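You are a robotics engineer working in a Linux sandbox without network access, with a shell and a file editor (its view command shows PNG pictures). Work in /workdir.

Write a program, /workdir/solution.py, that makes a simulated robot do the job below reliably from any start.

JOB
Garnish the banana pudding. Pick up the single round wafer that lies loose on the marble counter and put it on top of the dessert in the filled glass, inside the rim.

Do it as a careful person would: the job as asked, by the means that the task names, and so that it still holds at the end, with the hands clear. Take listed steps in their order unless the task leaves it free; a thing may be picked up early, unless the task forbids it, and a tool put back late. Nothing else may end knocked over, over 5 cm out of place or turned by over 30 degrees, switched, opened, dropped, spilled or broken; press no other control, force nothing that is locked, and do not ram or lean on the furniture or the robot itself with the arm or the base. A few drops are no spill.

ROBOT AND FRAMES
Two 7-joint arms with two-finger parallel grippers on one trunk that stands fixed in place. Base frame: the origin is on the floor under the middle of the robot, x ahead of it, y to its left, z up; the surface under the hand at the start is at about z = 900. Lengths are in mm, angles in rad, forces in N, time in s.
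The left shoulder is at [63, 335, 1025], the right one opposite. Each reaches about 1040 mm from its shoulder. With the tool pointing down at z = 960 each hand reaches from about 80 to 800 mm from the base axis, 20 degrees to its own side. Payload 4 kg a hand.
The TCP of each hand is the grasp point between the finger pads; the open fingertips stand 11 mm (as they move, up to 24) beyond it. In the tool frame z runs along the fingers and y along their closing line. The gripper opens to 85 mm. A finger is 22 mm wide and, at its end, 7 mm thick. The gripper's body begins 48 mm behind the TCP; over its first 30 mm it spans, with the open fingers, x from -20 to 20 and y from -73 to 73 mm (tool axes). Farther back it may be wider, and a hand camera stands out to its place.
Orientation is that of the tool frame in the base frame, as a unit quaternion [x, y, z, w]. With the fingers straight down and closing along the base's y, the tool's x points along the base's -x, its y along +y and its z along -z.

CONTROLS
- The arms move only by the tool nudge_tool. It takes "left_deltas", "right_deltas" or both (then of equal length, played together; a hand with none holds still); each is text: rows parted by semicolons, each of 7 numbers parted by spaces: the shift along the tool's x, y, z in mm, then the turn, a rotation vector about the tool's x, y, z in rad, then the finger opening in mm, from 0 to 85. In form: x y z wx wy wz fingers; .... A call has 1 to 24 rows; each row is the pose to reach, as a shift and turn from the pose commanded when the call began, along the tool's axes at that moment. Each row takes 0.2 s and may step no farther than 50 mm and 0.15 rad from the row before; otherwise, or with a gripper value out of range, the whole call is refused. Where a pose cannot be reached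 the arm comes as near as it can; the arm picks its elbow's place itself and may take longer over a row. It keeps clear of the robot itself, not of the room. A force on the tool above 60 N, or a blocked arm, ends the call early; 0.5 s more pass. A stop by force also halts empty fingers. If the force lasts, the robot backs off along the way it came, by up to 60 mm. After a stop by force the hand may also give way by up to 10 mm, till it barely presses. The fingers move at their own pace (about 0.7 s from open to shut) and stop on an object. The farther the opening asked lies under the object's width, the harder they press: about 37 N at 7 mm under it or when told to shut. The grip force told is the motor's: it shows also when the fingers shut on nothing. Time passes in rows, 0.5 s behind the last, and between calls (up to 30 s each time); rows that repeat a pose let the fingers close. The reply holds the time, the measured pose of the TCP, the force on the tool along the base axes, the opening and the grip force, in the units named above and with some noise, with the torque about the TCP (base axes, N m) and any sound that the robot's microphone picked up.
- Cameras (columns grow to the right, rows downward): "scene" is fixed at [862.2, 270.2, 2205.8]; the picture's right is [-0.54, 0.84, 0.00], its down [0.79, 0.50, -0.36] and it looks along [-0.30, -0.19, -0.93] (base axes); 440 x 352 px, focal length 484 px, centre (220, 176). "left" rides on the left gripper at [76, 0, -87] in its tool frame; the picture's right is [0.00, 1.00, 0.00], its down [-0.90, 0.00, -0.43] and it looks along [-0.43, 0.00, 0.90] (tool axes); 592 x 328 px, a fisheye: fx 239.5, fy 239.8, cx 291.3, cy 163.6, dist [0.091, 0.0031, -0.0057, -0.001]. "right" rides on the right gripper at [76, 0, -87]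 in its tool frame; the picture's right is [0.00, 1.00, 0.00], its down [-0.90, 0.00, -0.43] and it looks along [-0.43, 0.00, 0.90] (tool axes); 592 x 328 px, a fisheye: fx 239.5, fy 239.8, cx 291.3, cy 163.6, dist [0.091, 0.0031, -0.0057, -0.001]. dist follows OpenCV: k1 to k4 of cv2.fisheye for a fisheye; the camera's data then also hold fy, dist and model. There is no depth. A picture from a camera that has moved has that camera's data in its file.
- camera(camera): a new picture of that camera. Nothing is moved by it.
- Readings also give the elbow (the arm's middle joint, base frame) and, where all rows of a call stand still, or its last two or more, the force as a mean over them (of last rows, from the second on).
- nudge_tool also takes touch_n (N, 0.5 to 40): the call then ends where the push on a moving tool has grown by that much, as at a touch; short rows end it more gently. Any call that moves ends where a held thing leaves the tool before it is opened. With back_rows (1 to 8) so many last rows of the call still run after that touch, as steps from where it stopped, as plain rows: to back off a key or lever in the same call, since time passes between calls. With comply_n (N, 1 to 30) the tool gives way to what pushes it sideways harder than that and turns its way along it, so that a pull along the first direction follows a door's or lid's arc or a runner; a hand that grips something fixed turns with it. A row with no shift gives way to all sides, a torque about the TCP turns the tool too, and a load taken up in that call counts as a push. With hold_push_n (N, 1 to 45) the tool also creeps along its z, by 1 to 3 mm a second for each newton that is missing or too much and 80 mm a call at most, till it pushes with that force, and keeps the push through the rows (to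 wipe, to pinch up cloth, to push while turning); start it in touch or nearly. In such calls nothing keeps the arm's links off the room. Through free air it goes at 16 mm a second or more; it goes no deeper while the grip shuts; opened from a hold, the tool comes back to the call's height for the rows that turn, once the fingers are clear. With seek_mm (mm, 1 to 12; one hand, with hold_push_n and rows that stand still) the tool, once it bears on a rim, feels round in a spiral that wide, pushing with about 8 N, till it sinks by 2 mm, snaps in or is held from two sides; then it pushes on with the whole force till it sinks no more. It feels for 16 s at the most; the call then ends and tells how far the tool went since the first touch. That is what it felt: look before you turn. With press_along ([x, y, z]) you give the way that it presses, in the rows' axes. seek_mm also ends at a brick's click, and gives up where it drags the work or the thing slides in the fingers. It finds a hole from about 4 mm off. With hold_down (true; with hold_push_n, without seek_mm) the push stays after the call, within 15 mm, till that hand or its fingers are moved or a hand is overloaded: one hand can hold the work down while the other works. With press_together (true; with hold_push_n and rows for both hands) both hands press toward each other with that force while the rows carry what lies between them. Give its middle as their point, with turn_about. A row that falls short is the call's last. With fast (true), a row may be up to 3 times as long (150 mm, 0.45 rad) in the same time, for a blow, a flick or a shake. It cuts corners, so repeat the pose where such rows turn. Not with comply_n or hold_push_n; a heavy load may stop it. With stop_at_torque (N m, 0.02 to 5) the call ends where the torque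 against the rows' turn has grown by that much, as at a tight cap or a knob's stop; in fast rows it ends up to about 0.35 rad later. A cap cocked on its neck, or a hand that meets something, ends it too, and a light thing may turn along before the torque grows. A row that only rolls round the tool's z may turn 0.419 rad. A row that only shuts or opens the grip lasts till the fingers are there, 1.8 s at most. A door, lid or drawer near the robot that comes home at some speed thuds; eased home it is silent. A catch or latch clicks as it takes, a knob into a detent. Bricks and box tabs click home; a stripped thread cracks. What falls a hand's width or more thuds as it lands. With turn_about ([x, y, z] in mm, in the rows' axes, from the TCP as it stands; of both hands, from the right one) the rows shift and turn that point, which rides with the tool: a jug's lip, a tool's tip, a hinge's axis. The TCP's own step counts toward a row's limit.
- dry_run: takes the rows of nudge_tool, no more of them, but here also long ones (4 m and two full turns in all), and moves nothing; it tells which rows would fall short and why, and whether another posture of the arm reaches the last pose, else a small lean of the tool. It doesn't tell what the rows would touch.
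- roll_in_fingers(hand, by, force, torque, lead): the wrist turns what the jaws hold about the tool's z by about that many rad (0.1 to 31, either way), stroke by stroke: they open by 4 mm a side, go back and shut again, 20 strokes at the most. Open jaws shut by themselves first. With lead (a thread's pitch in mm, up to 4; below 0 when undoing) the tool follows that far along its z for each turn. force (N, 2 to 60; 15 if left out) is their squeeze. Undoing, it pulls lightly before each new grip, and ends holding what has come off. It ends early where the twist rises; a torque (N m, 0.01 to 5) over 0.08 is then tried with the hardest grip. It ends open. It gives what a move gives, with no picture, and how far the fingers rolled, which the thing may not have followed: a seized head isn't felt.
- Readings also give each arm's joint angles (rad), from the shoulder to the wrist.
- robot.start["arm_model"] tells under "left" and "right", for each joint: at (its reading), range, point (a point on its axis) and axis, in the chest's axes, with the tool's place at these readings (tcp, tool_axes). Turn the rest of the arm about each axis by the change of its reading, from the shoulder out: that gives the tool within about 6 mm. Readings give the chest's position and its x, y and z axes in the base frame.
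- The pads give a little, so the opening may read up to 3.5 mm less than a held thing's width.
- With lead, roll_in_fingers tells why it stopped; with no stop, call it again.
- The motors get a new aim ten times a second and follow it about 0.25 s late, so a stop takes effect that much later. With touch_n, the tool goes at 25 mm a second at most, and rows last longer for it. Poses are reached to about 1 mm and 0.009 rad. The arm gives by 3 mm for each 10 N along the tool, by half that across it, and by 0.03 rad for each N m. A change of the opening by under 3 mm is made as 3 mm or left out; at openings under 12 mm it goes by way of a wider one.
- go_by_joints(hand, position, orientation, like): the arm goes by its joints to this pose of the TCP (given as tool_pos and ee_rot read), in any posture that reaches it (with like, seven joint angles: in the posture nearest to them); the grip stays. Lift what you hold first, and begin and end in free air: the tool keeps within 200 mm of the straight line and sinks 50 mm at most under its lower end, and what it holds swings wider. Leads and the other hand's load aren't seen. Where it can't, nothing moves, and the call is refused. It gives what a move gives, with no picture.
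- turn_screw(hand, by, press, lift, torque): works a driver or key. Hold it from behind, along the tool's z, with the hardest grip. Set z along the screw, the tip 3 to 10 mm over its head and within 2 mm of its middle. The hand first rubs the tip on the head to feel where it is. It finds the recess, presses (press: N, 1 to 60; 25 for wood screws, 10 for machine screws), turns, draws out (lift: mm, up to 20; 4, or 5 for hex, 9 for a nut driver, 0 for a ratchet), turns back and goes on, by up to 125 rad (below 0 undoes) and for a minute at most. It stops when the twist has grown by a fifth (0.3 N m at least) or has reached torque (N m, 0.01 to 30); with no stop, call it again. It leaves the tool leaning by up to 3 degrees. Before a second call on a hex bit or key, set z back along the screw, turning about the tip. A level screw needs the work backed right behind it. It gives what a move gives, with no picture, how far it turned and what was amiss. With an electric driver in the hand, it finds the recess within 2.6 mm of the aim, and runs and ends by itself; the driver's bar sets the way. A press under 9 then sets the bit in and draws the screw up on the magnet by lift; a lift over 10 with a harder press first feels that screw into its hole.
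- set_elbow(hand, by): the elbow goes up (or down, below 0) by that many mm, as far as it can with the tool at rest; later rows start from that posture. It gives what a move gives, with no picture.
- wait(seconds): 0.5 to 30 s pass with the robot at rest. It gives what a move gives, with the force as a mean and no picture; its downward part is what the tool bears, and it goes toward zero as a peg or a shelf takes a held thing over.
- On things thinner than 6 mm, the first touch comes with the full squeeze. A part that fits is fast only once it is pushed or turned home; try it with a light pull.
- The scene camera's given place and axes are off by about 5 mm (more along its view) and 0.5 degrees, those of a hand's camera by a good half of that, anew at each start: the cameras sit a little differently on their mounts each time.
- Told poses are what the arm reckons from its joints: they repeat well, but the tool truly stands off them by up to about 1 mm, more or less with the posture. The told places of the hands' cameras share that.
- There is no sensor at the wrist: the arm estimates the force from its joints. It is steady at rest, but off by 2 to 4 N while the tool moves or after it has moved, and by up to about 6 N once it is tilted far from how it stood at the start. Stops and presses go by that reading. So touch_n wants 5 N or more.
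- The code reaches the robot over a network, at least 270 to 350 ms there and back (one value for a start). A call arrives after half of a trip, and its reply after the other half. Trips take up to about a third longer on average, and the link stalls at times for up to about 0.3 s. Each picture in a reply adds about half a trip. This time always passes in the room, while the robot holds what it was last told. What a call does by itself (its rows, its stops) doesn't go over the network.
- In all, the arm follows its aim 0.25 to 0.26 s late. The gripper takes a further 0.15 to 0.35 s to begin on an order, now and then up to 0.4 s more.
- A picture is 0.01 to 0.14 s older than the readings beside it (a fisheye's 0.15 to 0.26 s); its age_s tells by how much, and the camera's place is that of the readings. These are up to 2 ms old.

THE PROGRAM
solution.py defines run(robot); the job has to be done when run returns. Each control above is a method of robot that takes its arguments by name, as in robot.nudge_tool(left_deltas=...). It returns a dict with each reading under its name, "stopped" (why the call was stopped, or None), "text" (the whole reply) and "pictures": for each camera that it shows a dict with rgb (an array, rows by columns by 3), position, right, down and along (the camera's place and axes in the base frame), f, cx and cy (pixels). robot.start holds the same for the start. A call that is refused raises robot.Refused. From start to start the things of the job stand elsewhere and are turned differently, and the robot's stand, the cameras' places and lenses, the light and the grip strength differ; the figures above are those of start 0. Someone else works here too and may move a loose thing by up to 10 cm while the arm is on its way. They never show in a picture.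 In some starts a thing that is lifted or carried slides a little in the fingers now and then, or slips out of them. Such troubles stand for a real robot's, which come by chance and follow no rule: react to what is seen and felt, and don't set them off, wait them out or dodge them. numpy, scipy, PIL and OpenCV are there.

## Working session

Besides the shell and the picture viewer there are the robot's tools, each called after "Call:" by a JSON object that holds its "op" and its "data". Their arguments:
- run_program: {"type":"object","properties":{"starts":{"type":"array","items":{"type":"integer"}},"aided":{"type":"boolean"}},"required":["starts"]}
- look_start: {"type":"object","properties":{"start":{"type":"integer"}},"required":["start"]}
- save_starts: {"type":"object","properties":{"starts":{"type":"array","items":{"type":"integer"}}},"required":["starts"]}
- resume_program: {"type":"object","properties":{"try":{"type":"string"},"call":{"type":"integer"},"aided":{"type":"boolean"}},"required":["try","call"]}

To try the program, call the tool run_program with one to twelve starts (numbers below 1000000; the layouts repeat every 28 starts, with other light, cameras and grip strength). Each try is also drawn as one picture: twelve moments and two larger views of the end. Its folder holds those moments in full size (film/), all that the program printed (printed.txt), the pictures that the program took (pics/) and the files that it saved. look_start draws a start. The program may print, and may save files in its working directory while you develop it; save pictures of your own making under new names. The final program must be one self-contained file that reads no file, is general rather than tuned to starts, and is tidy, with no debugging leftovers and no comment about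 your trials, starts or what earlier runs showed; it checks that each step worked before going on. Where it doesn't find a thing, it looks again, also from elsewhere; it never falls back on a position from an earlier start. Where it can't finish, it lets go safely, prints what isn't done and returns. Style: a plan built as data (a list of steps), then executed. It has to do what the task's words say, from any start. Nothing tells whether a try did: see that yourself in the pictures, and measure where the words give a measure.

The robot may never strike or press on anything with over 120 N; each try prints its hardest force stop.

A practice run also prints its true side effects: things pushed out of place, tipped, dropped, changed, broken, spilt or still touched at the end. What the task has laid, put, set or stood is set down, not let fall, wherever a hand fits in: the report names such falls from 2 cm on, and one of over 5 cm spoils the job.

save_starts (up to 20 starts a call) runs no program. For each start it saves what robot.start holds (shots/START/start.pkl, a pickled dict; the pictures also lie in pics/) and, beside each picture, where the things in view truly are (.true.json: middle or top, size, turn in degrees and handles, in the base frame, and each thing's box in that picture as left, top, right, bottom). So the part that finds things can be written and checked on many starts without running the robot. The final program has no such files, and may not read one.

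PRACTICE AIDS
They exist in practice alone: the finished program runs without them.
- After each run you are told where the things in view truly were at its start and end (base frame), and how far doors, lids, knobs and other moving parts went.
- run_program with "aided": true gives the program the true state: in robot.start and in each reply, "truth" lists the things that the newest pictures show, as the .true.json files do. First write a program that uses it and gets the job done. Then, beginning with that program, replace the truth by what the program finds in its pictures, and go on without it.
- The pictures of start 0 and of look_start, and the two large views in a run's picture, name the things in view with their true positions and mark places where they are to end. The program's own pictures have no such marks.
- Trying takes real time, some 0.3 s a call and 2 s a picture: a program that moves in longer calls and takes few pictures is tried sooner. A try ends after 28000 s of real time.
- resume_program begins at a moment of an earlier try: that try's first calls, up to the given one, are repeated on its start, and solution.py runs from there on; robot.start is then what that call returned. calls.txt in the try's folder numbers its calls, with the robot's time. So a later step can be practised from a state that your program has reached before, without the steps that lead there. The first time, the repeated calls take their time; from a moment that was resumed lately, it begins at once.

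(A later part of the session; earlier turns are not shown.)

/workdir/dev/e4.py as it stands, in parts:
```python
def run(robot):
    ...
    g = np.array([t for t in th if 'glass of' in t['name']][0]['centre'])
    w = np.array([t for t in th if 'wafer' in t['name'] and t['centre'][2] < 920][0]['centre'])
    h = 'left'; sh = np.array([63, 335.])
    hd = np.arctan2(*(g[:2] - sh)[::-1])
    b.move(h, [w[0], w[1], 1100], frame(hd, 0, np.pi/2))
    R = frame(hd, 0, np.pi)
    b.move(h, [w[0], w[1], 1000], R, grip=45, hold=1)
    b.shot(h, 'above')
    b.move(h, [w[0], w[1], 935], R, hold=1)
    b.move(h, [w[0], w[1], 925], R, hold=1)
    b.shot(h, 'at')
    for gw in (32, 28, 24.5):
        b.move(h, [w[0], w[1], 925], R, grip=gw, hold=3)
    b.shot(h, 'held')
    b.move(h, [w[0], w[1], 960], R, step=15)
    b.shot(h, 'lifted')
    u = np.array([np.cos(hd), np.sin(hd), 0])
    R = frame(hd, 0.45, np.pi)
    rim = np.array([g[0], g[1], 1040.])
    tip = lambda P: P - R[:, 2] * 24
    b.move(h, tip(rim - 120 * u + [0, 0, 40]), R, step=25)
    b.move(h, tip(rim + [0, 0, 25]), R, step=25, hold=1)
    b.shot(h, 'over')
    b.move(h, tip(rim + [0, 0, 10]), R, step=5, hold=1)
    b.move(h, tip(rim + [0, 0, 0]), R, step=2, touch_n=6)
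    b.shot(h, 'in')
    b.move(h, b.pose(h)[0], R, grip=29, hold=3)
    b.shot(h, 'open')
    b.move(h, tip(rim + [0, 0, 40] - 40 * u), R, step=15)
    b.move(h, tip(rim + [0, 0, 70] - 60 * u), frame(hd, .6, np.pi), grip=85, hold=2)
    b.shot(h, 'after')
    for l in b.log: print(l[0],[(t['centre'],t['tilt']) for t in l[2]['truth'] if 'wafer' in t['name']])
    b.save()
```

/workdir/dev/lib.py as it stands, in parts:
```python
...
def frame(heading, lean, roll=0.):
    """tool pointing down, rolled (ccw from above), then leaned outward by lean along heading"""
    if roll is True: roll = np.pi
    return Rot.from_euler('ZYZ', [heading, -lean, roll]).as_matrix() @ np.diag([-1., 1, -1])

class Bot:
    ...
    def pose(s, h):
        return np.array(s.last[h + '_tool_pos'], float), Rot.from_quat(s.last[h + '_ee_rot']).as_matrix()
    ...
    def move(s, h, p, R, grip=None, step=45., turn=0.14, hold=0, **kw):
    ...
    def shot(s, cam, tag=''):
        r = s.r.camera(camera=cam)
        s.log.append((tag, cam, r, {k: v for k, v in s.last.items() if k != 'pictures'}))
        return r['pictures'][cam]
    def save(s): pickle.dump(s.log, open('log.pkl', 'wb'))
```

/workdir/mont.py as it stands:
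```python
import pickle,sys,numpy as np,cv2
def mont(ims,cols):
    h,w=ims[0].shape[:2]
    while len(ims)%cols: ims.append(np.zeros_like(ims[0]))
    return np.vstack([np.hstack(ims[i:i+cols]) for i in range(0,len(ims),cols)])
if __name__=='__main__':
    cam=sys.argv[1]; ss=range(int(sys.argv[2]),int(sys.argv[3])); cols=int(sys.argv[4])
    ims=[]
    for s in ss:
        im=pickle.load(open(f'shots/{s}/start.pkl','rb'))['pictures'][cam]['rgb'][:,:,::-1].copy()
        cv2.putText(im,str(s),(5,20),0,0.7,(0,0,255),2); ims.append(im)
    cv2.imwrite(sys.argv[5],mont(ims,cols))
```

Call:
{"op": "run_program", "data": {"starts": [0], "aided": true}}

```text
start 0: the program ran to its end; ended at 34 s after 23 calls; force stops 0; side effects: none; picture: runs/007_start0/film.png
truly, at the start (base frame, mm): vanilla wafer middle [432.0, 143.0, 904.0], turned -116.0 degrees; glass of banana pudding middle [765.0, 23.0, 980.0], turned -92.0 degrees; banana slice middle [685.0, -148.0, 937.0], turned 74.0 degrees; banana slice middle [697.0, -119.0, 934.0], turned -38.0 degrees; vanilla wafer middle [743.0, 9.0, 1007.0], turned -62.0 degrees
truly, at the end (base frame, mm): vanilla wafer middle [432.0, 143.0, 904.0], turned -117.0 degrees; glass of banana pudding middle [765.0, 23.0, 980.0], turned -92.0 degrees; vanilla wafer middle [738.0, 35.0, 1003.0], turned -102.0 degrees; vanilla wafer middle [763.0, 39.0, 1009.0], turned -114.0 degrees; vanilla wafer middle [743.0, 9.0, 1007.0], turned -62.0 degrees; vanilla wafer middle [767.0, 10.0, 1005.0], turned -92.0 degrees; vanilla wafer middle [776.0, 41.0, 999.0], turned 62.0 degrees; can cap middle [891.0, 76.0, 1108.0], turned -58.0 degrees; banana slice middle [751.0, -59.0, 936.0], turned 159.0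 degrees; whipped cream can middle [891.0, 76.0, 1004.0], turned -58.0 degrees; banana slice middle [780.0, -54.0, 940.0], turned -10.0 degrees; banana slice middle [717.0, -98.0, 931.0], turned -120.0 degrees; banana slice middle [776.0, -84.0, 932.0], turned 74.0 degrees; banana slice middle [697.0, -119.0, 934.0], turned -38.0 degrees; banana slice middle [768.0, -118.0, 939.0], turned 99.0 degrees; banana slice middle [778.0, -116.0, 940.0], turned -81.0 degrees
truly, parts that move: top utensil unit drawer slides from 0 (shut) to 475 (open) mm: 0 at the start, 0 to 0 on the way, 0 at the end
ove [432. 143. 960.] err [-0.5 -0.1 -9.4] 0.006 stop stopped in row 3 (left hand): the held thing left the tool; the commanded pose is now the measured one F [1.1, -1.2, 0.5] w 24.3 0.1 q [0.7, 0.36, 0.32, 1.76, -0.12, 1.04, 0.07] t 16.6
left move [ 645.8   76.  1101.6] err [ 0.1  0.2 -0.2] 0.003 stop None F [-0.8, -0.4, 1.2] w 24.3 0.1 q [0.57, 0.48, 0.29, 1.17, -0.19, 1.07, 0.13] t 20.1
left move [ 755.5   27.2 1086.6] err [0.  0.5 1.2] 0.002 stop None F [0.2, 0.2, 0.8] w 24.3 0.0 q [0.48, 0.85, 0.27, 0.53, -0.24, 1.33, 0.08] t 22.3
left move [ 755.5   27.2 1071.6] err [-0.4 -0.1  0.2] 0.002 stop None F [0.8, -0.1, 2.4] w 24.3 0.1 q [0.48, 0.83, 0.27, 0.61, -0.24, 1.27, 0.09] t 24.7
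left move [ 755.5   27.2 1061.6] err [ 0.1 -0.2  0.4] 0.002 stop None F [1.7, 0.6, 1.6] w 24.3 0.1 q [0.5, 0.83, 0.31, 0.64, -0.28, 1.24, 0.11] t 26.7
left move [ 755.6   27.  1062. ] err [ 0.2  0.  -0.5] 0.002 stop None F [1.8, 0.6, 1.5] w 29.1 0.1 q [0.5, 0.83, 0.31, 0.64, -0.28, 1.24, 0.11] t 28.9
left move [ 718.9   43.5 1101.6] err [-0.4  0.3 -1.4] 0.002 stop None F [1.3, -0.2, 0.5] w 29.1 0.1 q [0.52, 0.7, 0.31, 0.78, -0.25, 1.24, 0.12] t 31.1
left move [ 700.6   51.6 1131.6] err [ 0.2 -0.2  1.1] 0.006 stop None F [1.3, 1.5, 0.4] w 85.2 0.0 q [0.56, 0.52, 0.31, 1.07, -0.24, 0.98, 0.15] t 33.2
above [([432.0, 143.0, 904.0], 0), ([743.0, 9.0, 1007.0], 118), ([763.0, 39.0, 1009.0], 153), ([767.0, 10.0, 1005.0], 0)]
at [([432.0, 143.0, 904.0], 0), ([743.0, 9.0, 1007.0], 118), ([763.0, 39.0, 1009.0], 153), ([767.0, 10.0, 1005.0], 0)]
held [([432.0, 143.0, 904.0], 0), ([743.0, 9.0, 1007.0], 118), ([763.0, 39.0, 1009.0], 153), ([767.0, 10.0, 1005.0], 0)]
lifted [([432.0, 143.0, 904.0], 0), ([743.0, 9.0, 1007.0], 118), ([763.0, 39.0, 1009.0], 153), ([767.0, 10.0, 1005.0], 0)]
over [([432.0, 143.0, 904.0], 0), ([763.0, 39.0, 1009.0], 153), ([743.0, 9.0, 1007.0], 118), ([767.0, 10.0, 1005.0], 0), ([738.0, 35.0, 1003.0], 63), ([776.0, 41.0, 999.0], 155)]
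in [([432.0, 143.0, 904.0], 0), ([763.0, 39.0, 1009.0], 153), ([743.0, 9.0, 1007.0], 118), ([767.0, 10.0, 1005.0], 0), ([738.0, 35.0, 1003.0], 63), ([776.0, 41.0, 999.0], 155)]
open [([432.0, 143.0, 904.0], 0), ([763.0, 39.0, 1009.0], 153), ([743.0, 9.0, 1007.0], 118), ([767.0, 10.0, 1005.0], 0), ([738.0, 35.0, 1003.0], 63), ([776.0, 41.0, 999.0], 155)]
after [([432.0, 143.0, 904.0], 0), ([738.0, 35.0, 1003.0], 64), ([763.0, 39.0, 1009.0], 153), ([743.0, 9.0, 1007.0], 118), ([767.0, 10.0, 1005.0], 0), ([776.0, 41.0, 999.0], 155)]
```

```bash
cd /workdir; head -10 runs/007_start0/printed.txt | cut -c1-220; cat > crop.py <<'E'
import pickle,sys,cv2,numpy as np
from mont import mont
log=pickle.load(open(sys.argv[1]+'/log.pkl','rb'))
sel=[int(a) for a in sys.argv[2].split(',')]
ims=[]
for i in sel:
    l=log[i]; im=l[2]['pictures'][l[1]]['rgb'][140:280,221:361,::-1]
    im=cv2.resize(im,None,fx=3,fy=3,interpolation=cv2.INTER_CUBIC)
    im=(255*(im/255.)**0.7).astype('u1')
    cv2.putText(im,f'{i} {l[0]}',(5,20),0,0.7,(0,0,255),2); ims.append(im)
cv2.imwrite('v/a.png',mont(ims,4))
E
python3 crop.py runs/007_start0 1,2,3,5
```

```text
left move [ 432.  143. 1100.] err [ 0.1 -0.2  0.1] 0.005 stop None F [1.0, 0.1, 1.4] w 85.2 0.1 q [0.53, 0.24, 0.09, 1.4, -0.02, 1.5, 1.54] t 2.8
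left move [ 432.  143. 1000.] err [ 0.2 -0.1 -0.4] 0.006 stop None F [0.0, -0.1, 2.8] w 45.3 0.1 q [0.71, 0.3, 0.34, 1.66, -0.11, 1.2, 0.07] t 6.2
left move [432. 143. 935.] err [-0.5 -0.6  0.3] 0.004 stop None F [0.5, -0.4, 2.0] w 45.3 0.1 q [0.7, 0.38, 0.32, 1.78, -0.14, 1.0, 0.09] t 8.2
left move [432. 143. 925.] err [0.1 0.7 0.1] 0.004 stop None F [0.4, -0.1, 2.2] w 45.3 0.0 q [0.69, 0.39, 0.31, 1.8, -0.14, 0.97, 0.1] t 9.4
left move [432. 143. 925.] err [-0.2  0.   0.3] 0.005 stop None F [1.3, -0.8, 1.3] w 32.4 0.1 q [0.7, 0.39, 0.31, 1.8, -0.14, 0.96, 0.1] t 11.6
left move [432. 143. 925.] err [-0.2  0.   0.3] 0.005 stop None F [1.3, -0.7, 1.4] w 28.5 0.1 q [0.7, 0.39, 0.31, 1.8, -0.14, 0.96, 0.1] t 13.2
left move [432. 143. 925.] err [ 0.8 -0.1  0.8] 0.006 stop None F [-0.4, -1.3, 3.8] w 26.1 3.0 q [0.68, 0.39, 0.31, 1.8, -0.15, 0.98, 0.11] t 14.9
left move [432. 143. 960.] err [-0.5 -0.1 -9.4] 0.006 stop stopped in row 3 (left hand): the held thing left the tool; the commanded pose is now the measured one F [1.1, -1.2, 0.5] w 24.3 0.1 q [0.7, 0.36, 0.32, 1.76, -0
left move [ 645.8   76.  1101.6] err [ 0.1  0.2 -0.2] 0.003 stop None F [-0.8, -0.4, 1.2] w 24.3 0.1 q [0.57, 0.48, 0.29, 1.17, -0.19, 1.07, 0.13] t 20.1
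left move [ 755.5   27.2 1086.6] err [0.  0.5 1.2] 0.002 stop None F [0.2, 0.2, 0.8] w 24.3 0.0 q [0.48, 0.85, 0.27, 0.53, -0.24, 1.33, 0.08] t 22.3
```

View /workdir/v/a.png

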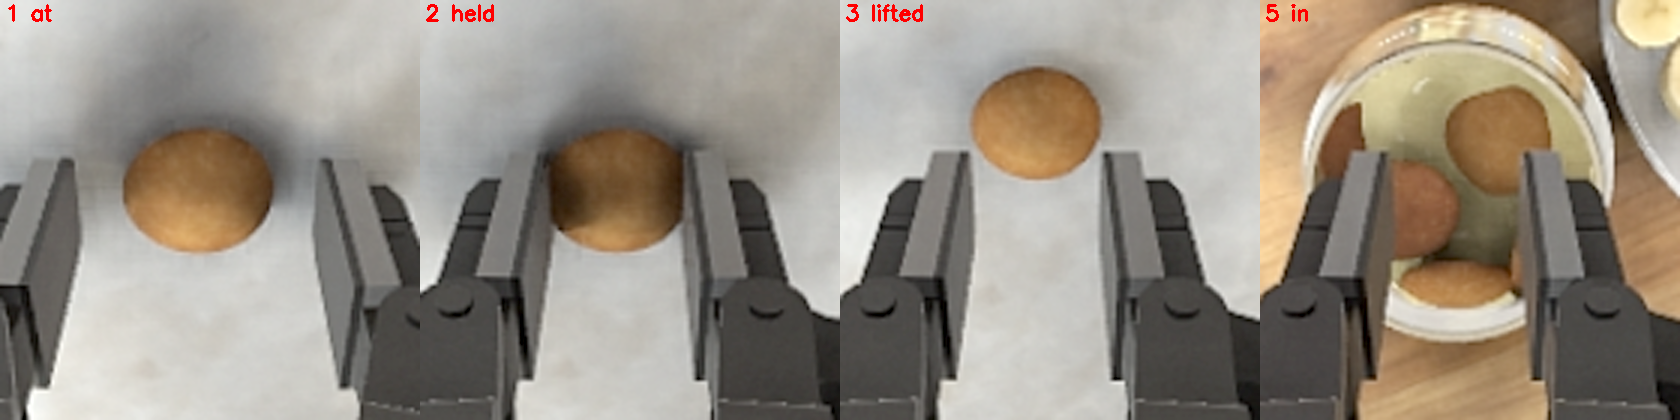

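```bash
cd /workdir; cat > dev/e5.py <<'E'
def run(robot):
    b = Bot(robot)
    th = robot.start['truth']
    W = lambda th: [t for t in th if 'wafer' in t['name'] and t['centre'][0] < 650][0]
    w = np.array(W(th)['centre'])
    h = 'left'; hd = -0.4
    b.move(h, [w[0], w[1], 1100], frame(hd, 0, np.pi/2))
    R = frame(hd, 0, np.pi)
    b.move(h, [w[0], w[1], 960], R, grip=38, hold=1)
    for dz, gw in ((0.0, 25), (0, 23), (-0.7, 25), (-0.7, 22), (0.5, 22), (-0.5, 15)):
        print('=====', dz, gw)
        b.move(h, [w[0], w[1], 930], R, grip=38, hold=1)
        b.move(h, [w[0], w[1], 918], R, step=1.5, touch_n=6)
        p = b.pose(h)[0]
        b.move(h, p + [0, 0, dz], R, grip=gw, hold=4)
        b.shot(h, 'held'); print(W(b.log[-1][2]['truth']))
        b.move(h, p + [0, 0, 12], R, step=4, hold=2)
        b.shot(h, 'lifted'); t = W(b.log[-1][2]['truth']); print(t)
        b.move(h, p + [0, 0, 1], R, step=4, hold=0)
        b.move(h, p + [0, 0, 1], R, grip=38, hold=3)
        b.shot(h, 'down'); w = np.array(W(b.log[-1][2]['truth'])['centre'])
    b.move(h, [w[0], w[1], 1000], R)
    b.save()
E
cat dev/lib.py dev/e5.py > solution.py
```

```text
(no output)
```

Call:
{"op": "run_program", "data": {"starts": [0], "aided": true}}

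```text
start 0: the program ran to its end; ended at 80 s after 57 calls; force stops 0; side effects: box wafer broken; picture: runs/008_start0/film.png
truly, at the start (base frame, mm): vanilla wafer middle [432.0, 143.0, 904.0], turned -116.0 degrees; glass of banana pudding middle [765.0, 23.0, 980.0], turned -92.0 degrees; banana slice middle [685.0, -148.0, 937.0], turned 74.0 degrees; banana slice middle [697.0, -119.0, 934.0], turned -38.0 degrees; vanilla wafer middle [743.0, 9.0, 1007.0], turned -62.0 degrees
truly, at the end (base frame, mm): vanilla wafer middle [430.0, 141.0, 904.0], turned -116.0 degrees; glass of banana pudding middle [765.0, 23.0, 980.0], turned -92.0 degrees; vanilla wafer middle [743.0, 9.0, 1007.0], turned -62.0 degrees; vanilla wafer middle [763.0, 39.0, 1009.0], turned -114.0 degrees; vanilla wafer middle [767.0, 10.0, 1005.0], turned -92.0 degrees; serving spoon middle [756.0, 301.0, 913.0], turned -6.0 degrees; banana slice middle [697.0, -119.0, 934.0], turned -38.0 degrees; banana slice middle [717.0, -98.0, 931.0], turned -120.0 degrees; banana slice middle [751.0, -59.0, 936.0], turned 159.0 degrees; stemless glass middle [670.0, 440.0, 960.0], turned -92.0 degrees; banana slice middle [685.0, -148.0, 937.0], turned 74.0 degrees; banana slice middle [780.0, -54.0, 940.0], turned -10.0 degrees; banana slice middle [716.0, -146.0, 931.0], turned 46.0 degrees; banana slice middle [776.0, -84.0, 932.0], turned 74.0 degrees; embossed plate middle [752.0, -124.0, 929.0], turned -78.0 degrees; banana slice middle [768.0, -118.0, 939.0], turned 99.0 degrees
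truly, parts that move: top utensil unit drawer slides from 0 (shut) to 475 (open) mm: 0 at the start, 0 to 0 on the way, 0 at the end
n the row's line, as far along as the tool got F [0.6, 0.1, 1.9] w 38.4 0.1 q [0.69, 0.39, 0.3, 1.81, -0.14, 0.96, 0.08] t 57.5
left move [430.4 142.2 923.3] err [ 0.5 -0.1  0.6] 0.003 stop None F [-0.4, -0.8, 3.5] w 27.6 20.2 q [0.69, 0.39, 0.3, 1.81, -0.14, 0.96, 0.08] t 59.8
{'name': 'vanilla wafer', 'centre': [431.0, 142.0, 904.0], 'size': [29.0, 28.0, 8.0], 'yaw': -116.0, 'tilt': 0, 'foot_top_z': [900.0, 908.0]}
left move [430.4 142.2 934.8] err [ 0.3  0.5 -0.2] 0.006 stop None F [0.1, 0.5, -1.5] w 27.6 20.0 q [0.69, 0.38, 0.31, 1.79, -0.13, 1.0, 0.06] t 62.2
{'name': 'vanilla wafer', 'centre': [431.0, 142.0, 915.0], 'size': [29.0, 28.0, 8.0], 'yaw': -115.0, 'tilt': 0, 'foot_top_z': [910.0, 919.0]}
left move [430.4 142.2 923.8] err [-0.4 -0.6  0.2] 0.009 stop None F [1.7, -0.2, 2.6] w 27.6 20.5 q [0.68, 0.39, 0.3, 1.8, -0.14, 0.97, 0.08] t 64.2
left move [430.4 142.2 923.8] err [ 0.2 -0.1 -0.9] 0.003 stop None F [1.1, -1.2, 1.9] w 38.4 0.1 q [0.69, 0.39, 0.3, 1.81, -0.14, 0.96, 0.08] t 65.8
===== -0.5 15
left move [430. 141. 930.] err [-0.1  0.4  0.6] 0.005 stop None F [1.0, -1.1, -0.2] w 38.4 0.1 q [0.7, 0.38, 0.3, 1.8, -0.13, 0.98, 0.06] t 67.6
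left move [430. 141. 918.] err [-0.1  0.4  4.7] 0.004 stop stopped in row 8 (left hand): the force on the tool changed by as much as was asked; the commanded pose now lies on the row's line, as far along as the tool got F [1.3, 0.7, 1.8] w 38.1 0.1 q [0.69, 0.39, 0.3, 1.81, -0.14, 0.96, 0.06] t 70.0
left move [429.9 141.4 922.2] err [ 0.6 -0.1  1.9] 0.008 stop None F [1.1, -0.8, 6.1] w 24.9 29.0 q [0.69, 0.39, 0.3, 1.81, -0.14, 0.96, 0.07] t 71.8
{'name': 'vanilla wafer', 'centre': [430.0, 141.0, 904.0], 'size': [29.0, 28.0, 8.0], 'yaw': -116.0, 'tilt': 1, 'foot_top_z': [900.0, 909.0]}
left move [429.9 141.4 934.7] err [-0.3  0.2 -2. ] 0.002 stop None F [1.5, -0.1, -1.5] w 23.7 32.0 q [0.69, 0.38, 0.3, 1.8, -0.13, 0.99, 0.06] t 74.2
{'name': 'vanilla wafer', 'centre': [429.0, 141.0, 913.0], 'size': [29.0, 28.0, 8.0], 'yaw': -116.0, 'tilt': 1, 'foot_top_z': [909.0, 918.0]}
left move [429.9 141.4 923.7] err [-0.2  0.4  0.7] 0.003 stop None F [0.9, -0.3, 3.1] w 23.7 31.9 q [0.69, 0.39, 0.3, 1.81, -0.14, 0.96, 0.07] t 76.2
left move [429.9 141.4 923.7] err [ 0.2 -0.5 -0.7] 0.003 stop None F [1.1, -0.6, 2.2] w 38.1 0.1 q [0.69, 0.39, 0.3, 1.81, -0.14, 0.96, 0.07] t 77.8
left move [ 430.  141. 1000.] err [ 0.  -0.2  0.5] 0.006 stop None F [0.5, -1.2, 0.9] w 38.1 0.0 q [0.7, 0.3, 0.3, 1.66, -0.09, 1.2, 0.02] t 79.6
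```

```bash
cd /workdir; d=$(ls -d runs/* | tail -1); sed -E 's/q \[.*//; s/stopped in row ([0-9]+) \(left hand\): the (force|held)[^F]*/STOP\2 /; s/.name.: .vanilla wafer., //; s/.size[^]]*\], //' $d/printed.txt | grep -v '930\.\]'
```

```text
left move [ 432.  143. 1100.] err [-0.1  0.  -0.5] 0.004 stop None F [0.0, 1.3, 1.3] w 85.2 0.1 
left move [432. 143. 960.] err [0.6 0.2 0.7] 0.003 stop None F [0.5, 0.2, 1.3] w 38.1 0.1 
===== 0.0 25
left move [432. 143. 918.] err [-0.5 -0.6  4.8] 0.003 stop STOPforce F [-0.2, -0.1, 2.1] w 38.1 0.1 
left move [431.5 142.4 922.8] err [ 0.9 -0.1  0.9] 0.009 stop None F [-0.5, 0.7, 4.0] w 27.9 9.8 
{'centre': [432.0, 142.0, 904.0], 'yaw': -116.0, 'tilt': 0, 'foot_top_z': [900.0, 908.0]}
left move [431.5 142.4 934.8] err [-0.6  0.8 -0.8] 0.002 stop None F [-0.2, 0.3, -0.3] w 27.9 9.8 
{'centre': [430.0, 143.0, 914.0], 'yaw': -115.0, 'tilt': 0, 'foot_top_z': [910.0, 919.0]}
left move [431.5 142.4 923.8] err [ 0.4 -0.6 -0.2] 0.002 stop None F [0.0, -1.0, 2.7] w 27.9 9.2 
left move [431.5 142.4 923.8] err [0.  0.5 0.2] 0.01 stop None F [0.8, -0.9, 2.2] w 38.1 0.0 
===== 0 23
left move [431. 142. 918.] err [0.2 0.3 4.7] 0.001 stop STOPforce F [-0.3, -0.4, 1.8] w 38.1 0.0 
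left move [431.2 142.3 922.7] err [ 0.2 -0.2  1.3] 0.009 stop None F [-0.9, -0.1, 3.3] w 27.9 16.8 
{'centre': [431.0, 142.0, 904.0], 'yaw': -115.0, 'tilt': 0, 'foot_top_z': [900.0, 908.0]}
left move [431.2 142.3 934.7] err [-0.3  0.1 -1.7] 0.003 stop None F [-0.1, -0.1, -1.4] w 27.6 16.7 
{'centre': [431.0, 142.0, 913.0], 'yaw': -114.0, 'tilt': 0, 'foot_top_z': [909.0, 918.0]}
left move [431.2 142.3 923.7] err [0.  0.1 0.4] 0.003 stop None F [0.5, -0.1, 2.8] w 27.6 16.6 
left move [431.2 142.3 923.7] err [ 0.  -0.1  0.1] 0.006 stop None F [1.2, -1.0, 1.8] w 38.4 0.1 
===== -0.7 25
left move [431. 142. 918.] err [ 0.6 -0.2  5. ] 0.003 stop STOPforce F [0.1, -0.2, 2.1] w 38.4 0.1 
left move [431.6 141.8 922.3] err [-0.2  0.1  1.5] 0.01 stop None F [0.2, 0.3, 4.9] w 27.9 9.5 
{'centre': [431.0, 142.0, 904.0], 'yaw': -115.0, 'tilt': 0, 'foot_top_z': [900.0, 908.0]}
left move [431.6 141.8 935. ] err [-0.3  0.  -1.7] 0.006 stop None F [0.7, -0.1, -1.5] w 27.9 9.1 
{'centre': [431.0, 142.0, 914.0], 'yaw': -115.0, 'tilt': 1, 'foot_top_z': [909.0, 918.0]}
left move [431.6 141.8 924. ] err [-0.1 -0.3 -0.2] 0.003 stop None F [0.8, 0.1, 2.3] w 27.9 9.7 
left move [431.6 141.8 924. ] err [-0.1 -0.2 -0.2] 0.003 stop None F [0.8, 0.4, 1.8] w 38.1 0.0 
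===== -0.7 22
left move [431. 142. 918.] err [0.  0.2 4.8] 0.003 stop STOPforce F [1.0, -1.1, 2.1] w 38.1 0.1 
left move [431.  142.2 922.1] err [0.4 0.2 1.6] 0.005 stop None F [2.1, 0.5, 5.2] w 27.6 21.0 
{'centre': [431.0, 142.0, 904.0], 'yaw': -115.0, 'tilt': 0, 'foot_top_z': [900.0, 908.0]}
left move [431.  142.2 934.8] err [-0.3  0.1 -2.4] 0.009 stop None F [0.8, 0.0, -1.5] w 27.6 20.4 
{'centre': [431.0, 142.0, 914.0], 'yaw': -115.0, 'tilt': 1, 'foot_top_z': [909.0, 918.0]}
left move [431.  142.2 923.8] err [ 0.1 -0.4  0.6] 0.003 stop None F [0.3, 1.0, 1.6] w 27.6 20.3 
left move [431.  142.2 923.8] err [ 0.1 -0.4  0.4] 0.008 stop None F [0.3, -1.0, 1.1] w 38.4 0.1 
===== 0.5 22
left move [431. 142. 918.] err [-0.6  0.2  4.8] 0.003 stop STOPforce F [0.6, 0.1, 1.9] w 38.4 0.1 
left move [430.4 142.2 923.3] err [ 0.5 -0.1  0.6] 0.003 stop None F [-0.4, -0.8, 3.5] w 27.6 20.2 
{'centre': [431.0, 142.0, 904.0], 'yaw': -116.0, 'tilt': 0, 'foot_top_z': [900.0, 908.0]}
left move [430.4 142.2 934.8] err [ 0.3  0.5 -0.2] 0.006 stop None F [0.1, 0.5, -1.5] w 27.6 20.0 
{'centre': [431.0, 142.0, 915.0], 'yaw': -115.0, 'tilt': 0, 'foot_top_z': [910.0, 919.0]}
left move [430.4 142.2 923.8] err [-0.4 -0.6  0.2] 0.009 stop None F [1.7, -0.2, 2.6] w 27.6 20.5 
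left move [430.4 142.2 923.8] err [ 0.2 -0.1 -0.9] 0.003 stop None F [1.1, -1.2, 1.9] w 38.4 0.1 
===== -0.5 15
left move [430. 141. 918.] err [-0.1  0.4  4.7] 0.004 stop STOPforce F [1.3, 0.7, 1.8] w 38.1 0.1 
left move [429.9 141.4 922.2] err [ 0.6 -0.1  1.9] 0.008 stop None F [1.1, -0.8, 6.1] w 24.9 29.0 
{'centre': [430.0, 141.0, 904.0], 'yaw': -116.0, 'tilt': 1, 'foot_top_z': [900.0, 909.0]}
left move [429.9 141.4 934.7] err [-0.3  0.2 -2. ] 0.002 stop None F [1.5, -0.1, -1.5] w 23.7 32.0 
{'centre': [429.0, 141.0, 913.0], 'yaw': -116.0, 'tilt': 1, 'foot_top_z': [909.0, 918.0]}
left move [429.9 141.4 923.7] err [-0.2  0.4  0.7] 0.003 stop None F [0.9, -0.3, 3.1] w 23.7 31.9 
left move [429.9 141.4 923.7] err [ 0.2 -0.5 -0.7] 0.003 stop None F [1.1, -0.6, 2.2] w 38.1 0.1 
left move [ 430.  141. 1000.] err [ 0.  -0.2  0.5] 0.006 stop None F [0.5, -1.2, 0.9] w 38.1 0.0 
```

```bash
cd /workdir; python3 - <<'E'
s=open('dev/e4.py').read()
a=s.index("    b.move(h, [w[0], w[1], 935]"); z=s.index("    b.shot(h, 'held')")
s=s[:a]+"""    b.move(h, [w[0], w[1], 930], R, grip=38, hold=1)
    b.move(h, [w[0], w[1], 918], R, step=1.5, touch_n=6)
    b.move(h, b.pose(h)[0], R, grip=25.3, hold=4)
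"""+s[z:]
s=s.replace('grip=29, hold=3','grip=30, hold=3').replace("tip(rim + [0, 0, 0]), R, step=2","tip(rim + [0, 0, 1]), R, step=2")
open('dev/e4.py','w').write(s)
E
cat dev/lib.py dev/e4.py > solution.py
```

```text
(no output)
```

Call:
{"op": "run_program", "data": {"starts": [0], "aided": true}}

```text
start 0: the program ran to its end; ended at 31 s after 20 calls; force stops 0; side effects: none; picture: runs/009_start0/film.png
truly, at the start (base frame, mm): vanilla wafer middle [432.0, 143.0, 904.0], turned -116.0 degrees; glass of banana pudding middle [765.0, 23.0, 980.0], turned -92.0 degrees; banana slice middle [685.0, -148.0, 937.0], turned 74.0 degrees; banana slice middle [697.0, -119.0, 934.0], turned -38.0 degrees; vanilla wafer middle [743.0, 9.0, 1007.0], turned -62.0 degrees
truly, at the end (base frame, mm): vanilla wafer middle [759.0, 20.0, 1016.0], turned -89.0 degrees; glass of banana pudding middle [765.0, 23.0, 980.0], turned -92.0 degrees; vanilla wafer middle [738.0, 35.0, 1003.0], turned -102.0 degrees; vanilla wafer middle [763.0, 39.0, 1009.0], turned -114.0 degrees; vanilla wafer middle [743.0, 9.0, 1007.0], turned -62.0 degrees; vanilla wafer middle [767.0, 10.0, 1005.0], turned -92.0 degrees; vanilla wafer middle [776.0, 41.0, 999.0], turned 62.0 degrees; can cap middle [891.0, 76.0, 1108.0], turned -58.0 degrees; banana slice middle [751.0, -59.0, 936.0], turned 159.0 degrees; whipped cream can middle [891.0, 76.0, 1004.0], turned -58.0 degrees; banana slice middle [780.0, -54.0, 940.0], turned -10.0 degrees; banana slice middle [717.0, -98.0, 931.0], turned -120.0 degrees; banana slice middle [776.0, -84.0, 932.0], turned 74.0 degrees; banana slice middle [697.0, -119.0, 934.0], turned -38.0 degrees; banana slice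 middle [768.0, -118.0, 939.0], turned 99.0 degrees; banana slice middle [778.0, -116.0, 940.0], turned -81.0 degrees
truly, parts that move: top utensil unit drawer slides from 0 (shut) to 475 (open) mm: 0 at the start, 0 to 0 on the way, 0 at the end
, 3.3] w 38.4 0.0 q [0.69, 0.39, 0.31, 1.8, -0.14, 0.96, 0.1] t 10.8
left move [431.8 142.6 922.8] err [0.3 0.3 1.1] 0.005 stop None F [0.8, -0.4, 4.3] w 27.9 7.9 q [0.69, 0.39, 0.31, 1.8, -0.14, 0.96, 0.1] t 12.6
left move [432. 143. 960.] err [-0.5  0.  -0.8] 0.004 stop None F [0.1, -0.9, -0.7] w 27.9 7.6 q [0.7, 0.34, 0.31, 1.75, -0.12, 1.07, 0.08] t 14.6
left move [ 645.8   76.  1101.6] err [ 0.8 -1.3 -0.3] 0.005 stop None F [0.8, 0.3, 0.6] w 27.9 7.6 q [0.57, 0.48, 0.29, 1.17, -0.19, 1.07, 0.13] t 18.3
left move [ 755.5   27.2 1086.6] err [-1.   0.4  0.6] 0.004 stop None F [1.0, -0.9, 1.2] w 27.9 7.6 q [0.48, 0.84, 0.3, 0.54, -0.27, 1.33, 0.09] t 20.3
left move [ 755.5   27.2 1071.6] err [ 0.  -0.3  0.2] 0.006 stop None F [0.7, 0.6, 2.8] w 27.9 7.0 q [0.5, 0.84, 0.3, 0.6, -0.27, 1.27, 0.09] t 22.7
left move [ 755.5   27.2 1062.6] err [0.4 0.2 0.4] 0.004 stop None F [1.2, 0.4, 0.2] w 27.9 7.4 q [0.49, 0.84, 0.3, 0.64, -0.27, 1.24, 0.11] t 24.7
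left move [ 755.9   27.4 1063. ] err [ 0.1  0.1 -0.5] 0.004 stop None F [1.1, 0.5, 0.3] w 30.3 0.1 q [0.49, 0.84, 0.3, 0.64, -0.27, 1.24, 0.11] t 26.8
left move [ 718.9   43.5 1101.6] err [-1.3 -0.3 -1.2] 0.005 stop None F [1.8, -0.4, 0.6] w 30.3 0.0 q [0.52, 0.7, 0.3, 0.78, -0.24, 1.23, 0.12] t 29.0
left move [ 700.6   51.6 1131.6] err [-0.2  0.7  1.3] 0.009 stop None F [2.3, 1.1, 0.1] w 85.2 0.1 q [0.57, 0.52, 0.3, 1.08, -0.22, 0.96, 0.13] t 30.7
above [([432.0, 143.0, 904.0], 0), ([743.0, 9.0, 1007.0], 118), ([763.0, 39.0, 1009.0], 153), ([767.0, 10.0, 1005.0], 0)]
held [([432.0, 143.0, 904.0], 0), ([743.0, 9.0, 1007.0], 118), ([763.0, 39.0, 1009.0], 153), ([767.0, 10.0, 1005.0], 0)]
lifted [([431.0, 143.0, 939.0], 0), ([743.0, 9.0, 1007.0], 118), ([763.0, 39.0, 1009.0], 153), ([767.0, 10.0, 1005.0], 0)]
over [([762.0, 24.0, 1069.0], 26), ([763.0, 39.0, 1009.0], 153), ([743.0, 9.0, 1007.0], 118), ([767.0, 10.0, 1005.0], 0), ([738.0, 35.0, 1003.0], 63), ([776.0, 41.0, 999.0], 155)]
in [([763.0, 24.0, 1044.0], 26), ([763.0, 39.0, 1009.0], 153), ([743.0, 9.0, 1007.0], 118), ([767.0, 10.0, 1005.0], 0), ([738.0, 35.0, 1003.0], 63), ([776.0, 41.0, 999.0], 155)]
open [([759.0, 20.0, 1016.0], 25), ([763.0, 39.0, 1009.0], 153), ([743.0, 9.0, 1007.0], 118), ([767.0, 10.0, 1005.0], 0), ([738.0, 35.0, 1003.0], 64), ([776.0, 41.0, 999.0], 155)]
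after [([759.0, 20.0, 1016.0], 25), ([738.0, 35.0, 1003.0], 64), ([763.0, 39.0, 1009.0], 153), ([743.0, 9.0, 1007.0], 118), ([767.0, 10.0, 1005.0], 0), ([776.0, 41.0, 999.0], 155)]
```

```bash
cd /workdir; d=$(ls -d runs/* | tail -1); python3 crop.py $d 1,3,4,6
```

```text
(no output)
```

View /workdir/v/a.png

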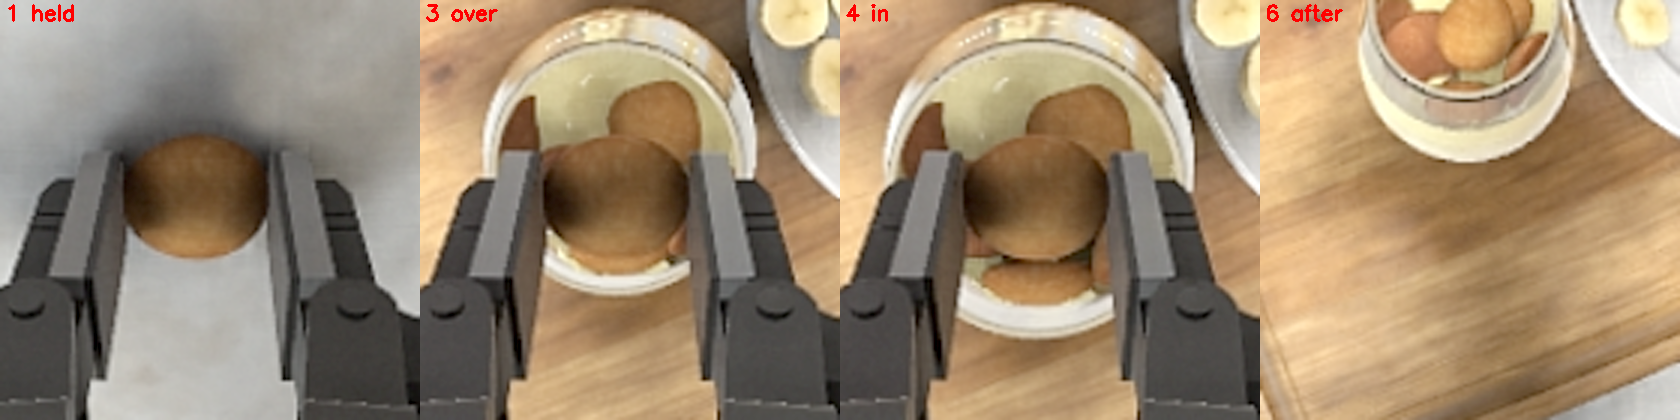

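```bash
cd /workdir; cat > dev/a1.py <<'E'
import numpy as np, cv2, pickle
from scipy.spatial.transform import Rotation
TIP = 24.0
LOG = []

def rotation(pose):
    return Rotation.from_euler('ZYZ', [pose[3], -pose[4], pose[5]]).as_matrix() @ np.diag([-1., 1., -1.])

class Hand:
    def __init__(self, robot, side):
        self.robot, self.side, self.reply = robot, side, robot.start
        self.sign = 1 if side == 'left' else -1
        model = robot.start['arm_model'][side]
        joints = np.array(model['point'])
        self.shoulder = joints[1] + robot.start['chest position']
        self.reach = np.linalg.norm(joints[3] - joints[1]) + np.linalg.norm(joints[5] - joints[3]) - 12
        self.length = np.linalg.norm(joints[5] - model['tcp']) + TIP
        self.opening = 85.
        self.tcp, self.axes = self.measured()
        tip = self.tcp + TIP * self.axes[:, 2]
        heading = self.heading(tip)
        self.pose = np.r_[tip, heading, 0., np.arctan2(-self.axes[1, 0], -self.axes[0, 0]) - heading]
        self.home = self.pose.copy()
    def read(self, name): return self.reply[self.side + '_' + name]
    def measured(self): return np.array(self.read('tool_pos'), float), Rotation.from_quat(self.read('ee_rot')).as_matrix()
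    def heading(self, p): return np.arctan2(p[1] - self.shoulder[1], p[0] - self.shoulder[0])
    def least_lean(self, p):
        out, up = np.hypot(*(p[:2] - self.shoulder[:2])), p[2] - self.shoulder[2]
        lean = np.arange(0, 1.4, 0.01)
        ok = np.hypot(out - self.length * np.sin(lean), up + self.length * np.cos(lean)) <= self.reach
        return lean[np.argmax(ok)] if ok.any() else np.inf
    def at(self, p, lean=0., roll=np.pi):
        p = np.asarray(p, float)
        return np.r_[p, self.heading(p), max(lean, self.least_lean(p)), self.sign * roll]
    def go(self, *poses, opening=None, step=40., rest=0, **options):
        self.opening = self.opening if opening is None else opening
        path, last = [], self.pose
        for pose in poses:
            turn = abs(pose[3] + pose[5] - last[3] - last[5]) + abs(pose[4] - last[4]) + abs(pose[3] - last[3]) * max(pose[4], last[4])
            n = max(1, int(np.ceil(max(np.linalg.norm(pose[:3] - last[:3]) / step, turn / 0.13))))
            path += [last + (pose - last) * k / n for k in range(1, n + 1)]
            last = pose
        path += [last] * rest
        for i in range(0, len(path), 24):
            part, rows = path[i:i + 24], []
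            for pose in part:
                axes = rotation(pose); tcp = pose[:3] - TIP * axes[:, 2]
                rows.append(np.r_[self.axes.T @ (tcp - self.tcp), Rotation.from_matrix(self.axes.T @ axes).as_rotvec(), self.opening])
            self.reply = self.robot.nudge_tool(**{self.side + '_deltas': '; '.join(' '.join('%.4f' % v for v in r) for r in rows)}, **options)
            mt, ma = self.measured()
            err = np.linalg.norm(mt - tcp)
            print('  go', np.round(part[-1], 2).tolist(), 'err', np.round(mt - tcp, 1), 'w', self.read('grip_width'), self.read('grasp_force'), 'Fz', self.read('contact_force')[2], 'q4', self.read('joint angles')[3], 't', self.reply['t'], (self.reply['stopped'] or '')[:90], [l for l in self.reply['text'].split('\n') if 'sound' in l or 'heard' in l])
            if self.reply['stopped'] or err > 3:
                self.tcp, self.axes = mt, ma
                tip = mt + TIP * ma[:, 2]
                near = min([self.pose] + part, key=lambda p: np.linalg.norm(p[:3] - tip) + 100 * Rotation.from_matrix(ma.T @ rotation(p)).magnitude())
                self.pose = np.r_[tip, near[3:]]
                return False
            self.tcp = tcp + 0.3 * (mt - tcp)
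            self.axes = axes @ Rotation.from_rotvec(0.3 * Rotation.from_matrix(axes.T @ ma).as_rotvec()).as_matrix()
            self.pose = part[-1]
        return True
    def look(self, tag, cam=None):
        r = self.robot.camera(camera=cam or self.side)
        LOG.append((tag, cam or self.side, r, {k: v for k, v in self.reply.items() if k not in ('pictures', 'arm_model')}))
        return r

def things(r):
    th = r['truth']
    g = [np.array(t['centre']) for t in th if 'glass of' in t['name']]
    w = [t for t in th if t['name'] == 'vanilla wafer' and (not g or np.hypot(*(np.array(t['centre']) - g[0])[:2]) > 45)]
    w.sort(key=lambda t: t['centre'][2])
    return (g[0] if g else None), (w[0] if w else None)

def run(robot):
    try: job(robot)
    finally: pickle.dump(LOG, open('log.pkl', 'wb'))

def job(robot):
    g, w = things(robot.start); g0 = g; w = np.array(w['centre'])
    hands = [Hand(robot, s) for s in ('left', 'right')]
    rim = np.r_[g[:2], 1040.]
    h = min(hands, key=lambda h: h.least_lean(rim) + 5 * h.least_lean(np.r_[w[:2], 960]))
    o = [x for x in hands if x is not h][0]
    print('HAND', h.side, g, w)
    o.go(o.at([300, o.sign * 400, 1200], 0, 0.6))
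    h.look('start', 'scene')
    u = np.array([np.cos(h.heading(rim)), np.sin(h.heading(rim)), 0]); v = np.array([-u[1], u[0], 0]); Z = np.array([0, 0, 1.])
    h.go(h.at([500, h.sign * 130, 1170], 0.2))
    for k, (back, side, up) in enumerate([(70, 0, 110), (30, 45, 55), (30, -45, 55), (70, 0, 40)]):
        h.go(h.at(rim - back * u + side * v + up * Z, 0.6), rest=1)
        print('SURVEY', things(h.look('survey%d' % k)))
    h.go(h.at(rim - 200 * u + 60 * Z, 0.3))
    for attempt in range(4):
        g, t = things(h.look('find', 'scene'))
        if t is None: print('LOST'); return
        w = np.array(t['centre']); base = t['foot_top_z'][0]
        roll = 0.6
        h.go(h.at([w[0], w[1], base + 90], 0, roll), opening=85, rest=1)
        _, t = things(h.look('above')); print('ABOVE', t); w = np.array(t['centre'])
        h.go(h.at([w[0], w[1], base + 25], 0, roll), opening=40, rest=1)
        _, t = things(h.look('near')); print('NEAR', t); w = np.array(t['centre'])
        h.go(h.at([w[0], w[1], base + 20], 0, roll), h.at([w[0], w[1], base + 5], 0, roll), step=15)
        h.go(h.at([w[0], w[1], base - 6], 0, roll), step=1.5, touch_n=6)
        print('DOWN', things(h.look('down'))[1])
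        h.go(h.pose, opening=25.3, rest=4)
        print('GRIP', h.read('grip_width'), h.read('grasp_force'))
        ok = h.go(h.at([w[0], w[1], base + 22], 0, roll), step=10)
        h.look('lifted')
        lean = h.least_lean(rim + 15 * Z + 8 * u)
        stage = h.at(rim - 90 * u + 22 * Z, lean)
        d = np.linalg.norm(stage[:2] - w[:2])
        mid = h.pose + (stage - h.pose) * max(0.1, 1 - 110 / d); mid[2] = 950; mid[5] = stage[5]
        ok = ok and h.read('grasp_force') > 2 and h.go(mid, stage, step=30)
        if ok:
            g, _ = things(h.look('stage')); print('STAGE', g); rim = np.r_[g[:2], 1040.]
            ok = h.go(h.at(rim + 6 * u + 15 * Z, lean), step=20, rest=1)
        if ok:
            g, _ = things(h.look('over')); print('OVER', g); rim = np.r_[g[:2], 1040.]
            ok = h.go(h.at(rim + 6 * u + 2.5 * Z, lean), step=4, rest=1)
        if ok and h.read('grasp_force') > 2:
            h.look('in')
            h.go(h.pose, opening=30.5, rest=3)
            h.go(h.at(rim + 4 * u + 25 * Z, lean), step=8)
            break
        print('SLIP', h.pose, h.reply['text'][-300:])
        p = h.pose.copy(); p[2] = max(p[2], 1060); h.go(p, opening=85)
        print('AFTER SLIP', things(h.look('slipped')))
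        h.go(h.at([350, h.sign * 300, 1150], 0, 0.6))
    h.go(h.at(rim - 70 * u + 40 * Z, 0.6), opening=85, rest=1)
    r = h.look('after')
    print('END', [(np.array(t['centre']) - np.r_[g[:2], 0]).tolist() + [t['tilt']] for t in r['truth'] if 'wafer' in t['name']], g - g0)
    h.go(h.at(rim - 250 * u + 130 * Z, 0.3))
E
cp dev/a1.py solution.py
```

```text
(no output)
```

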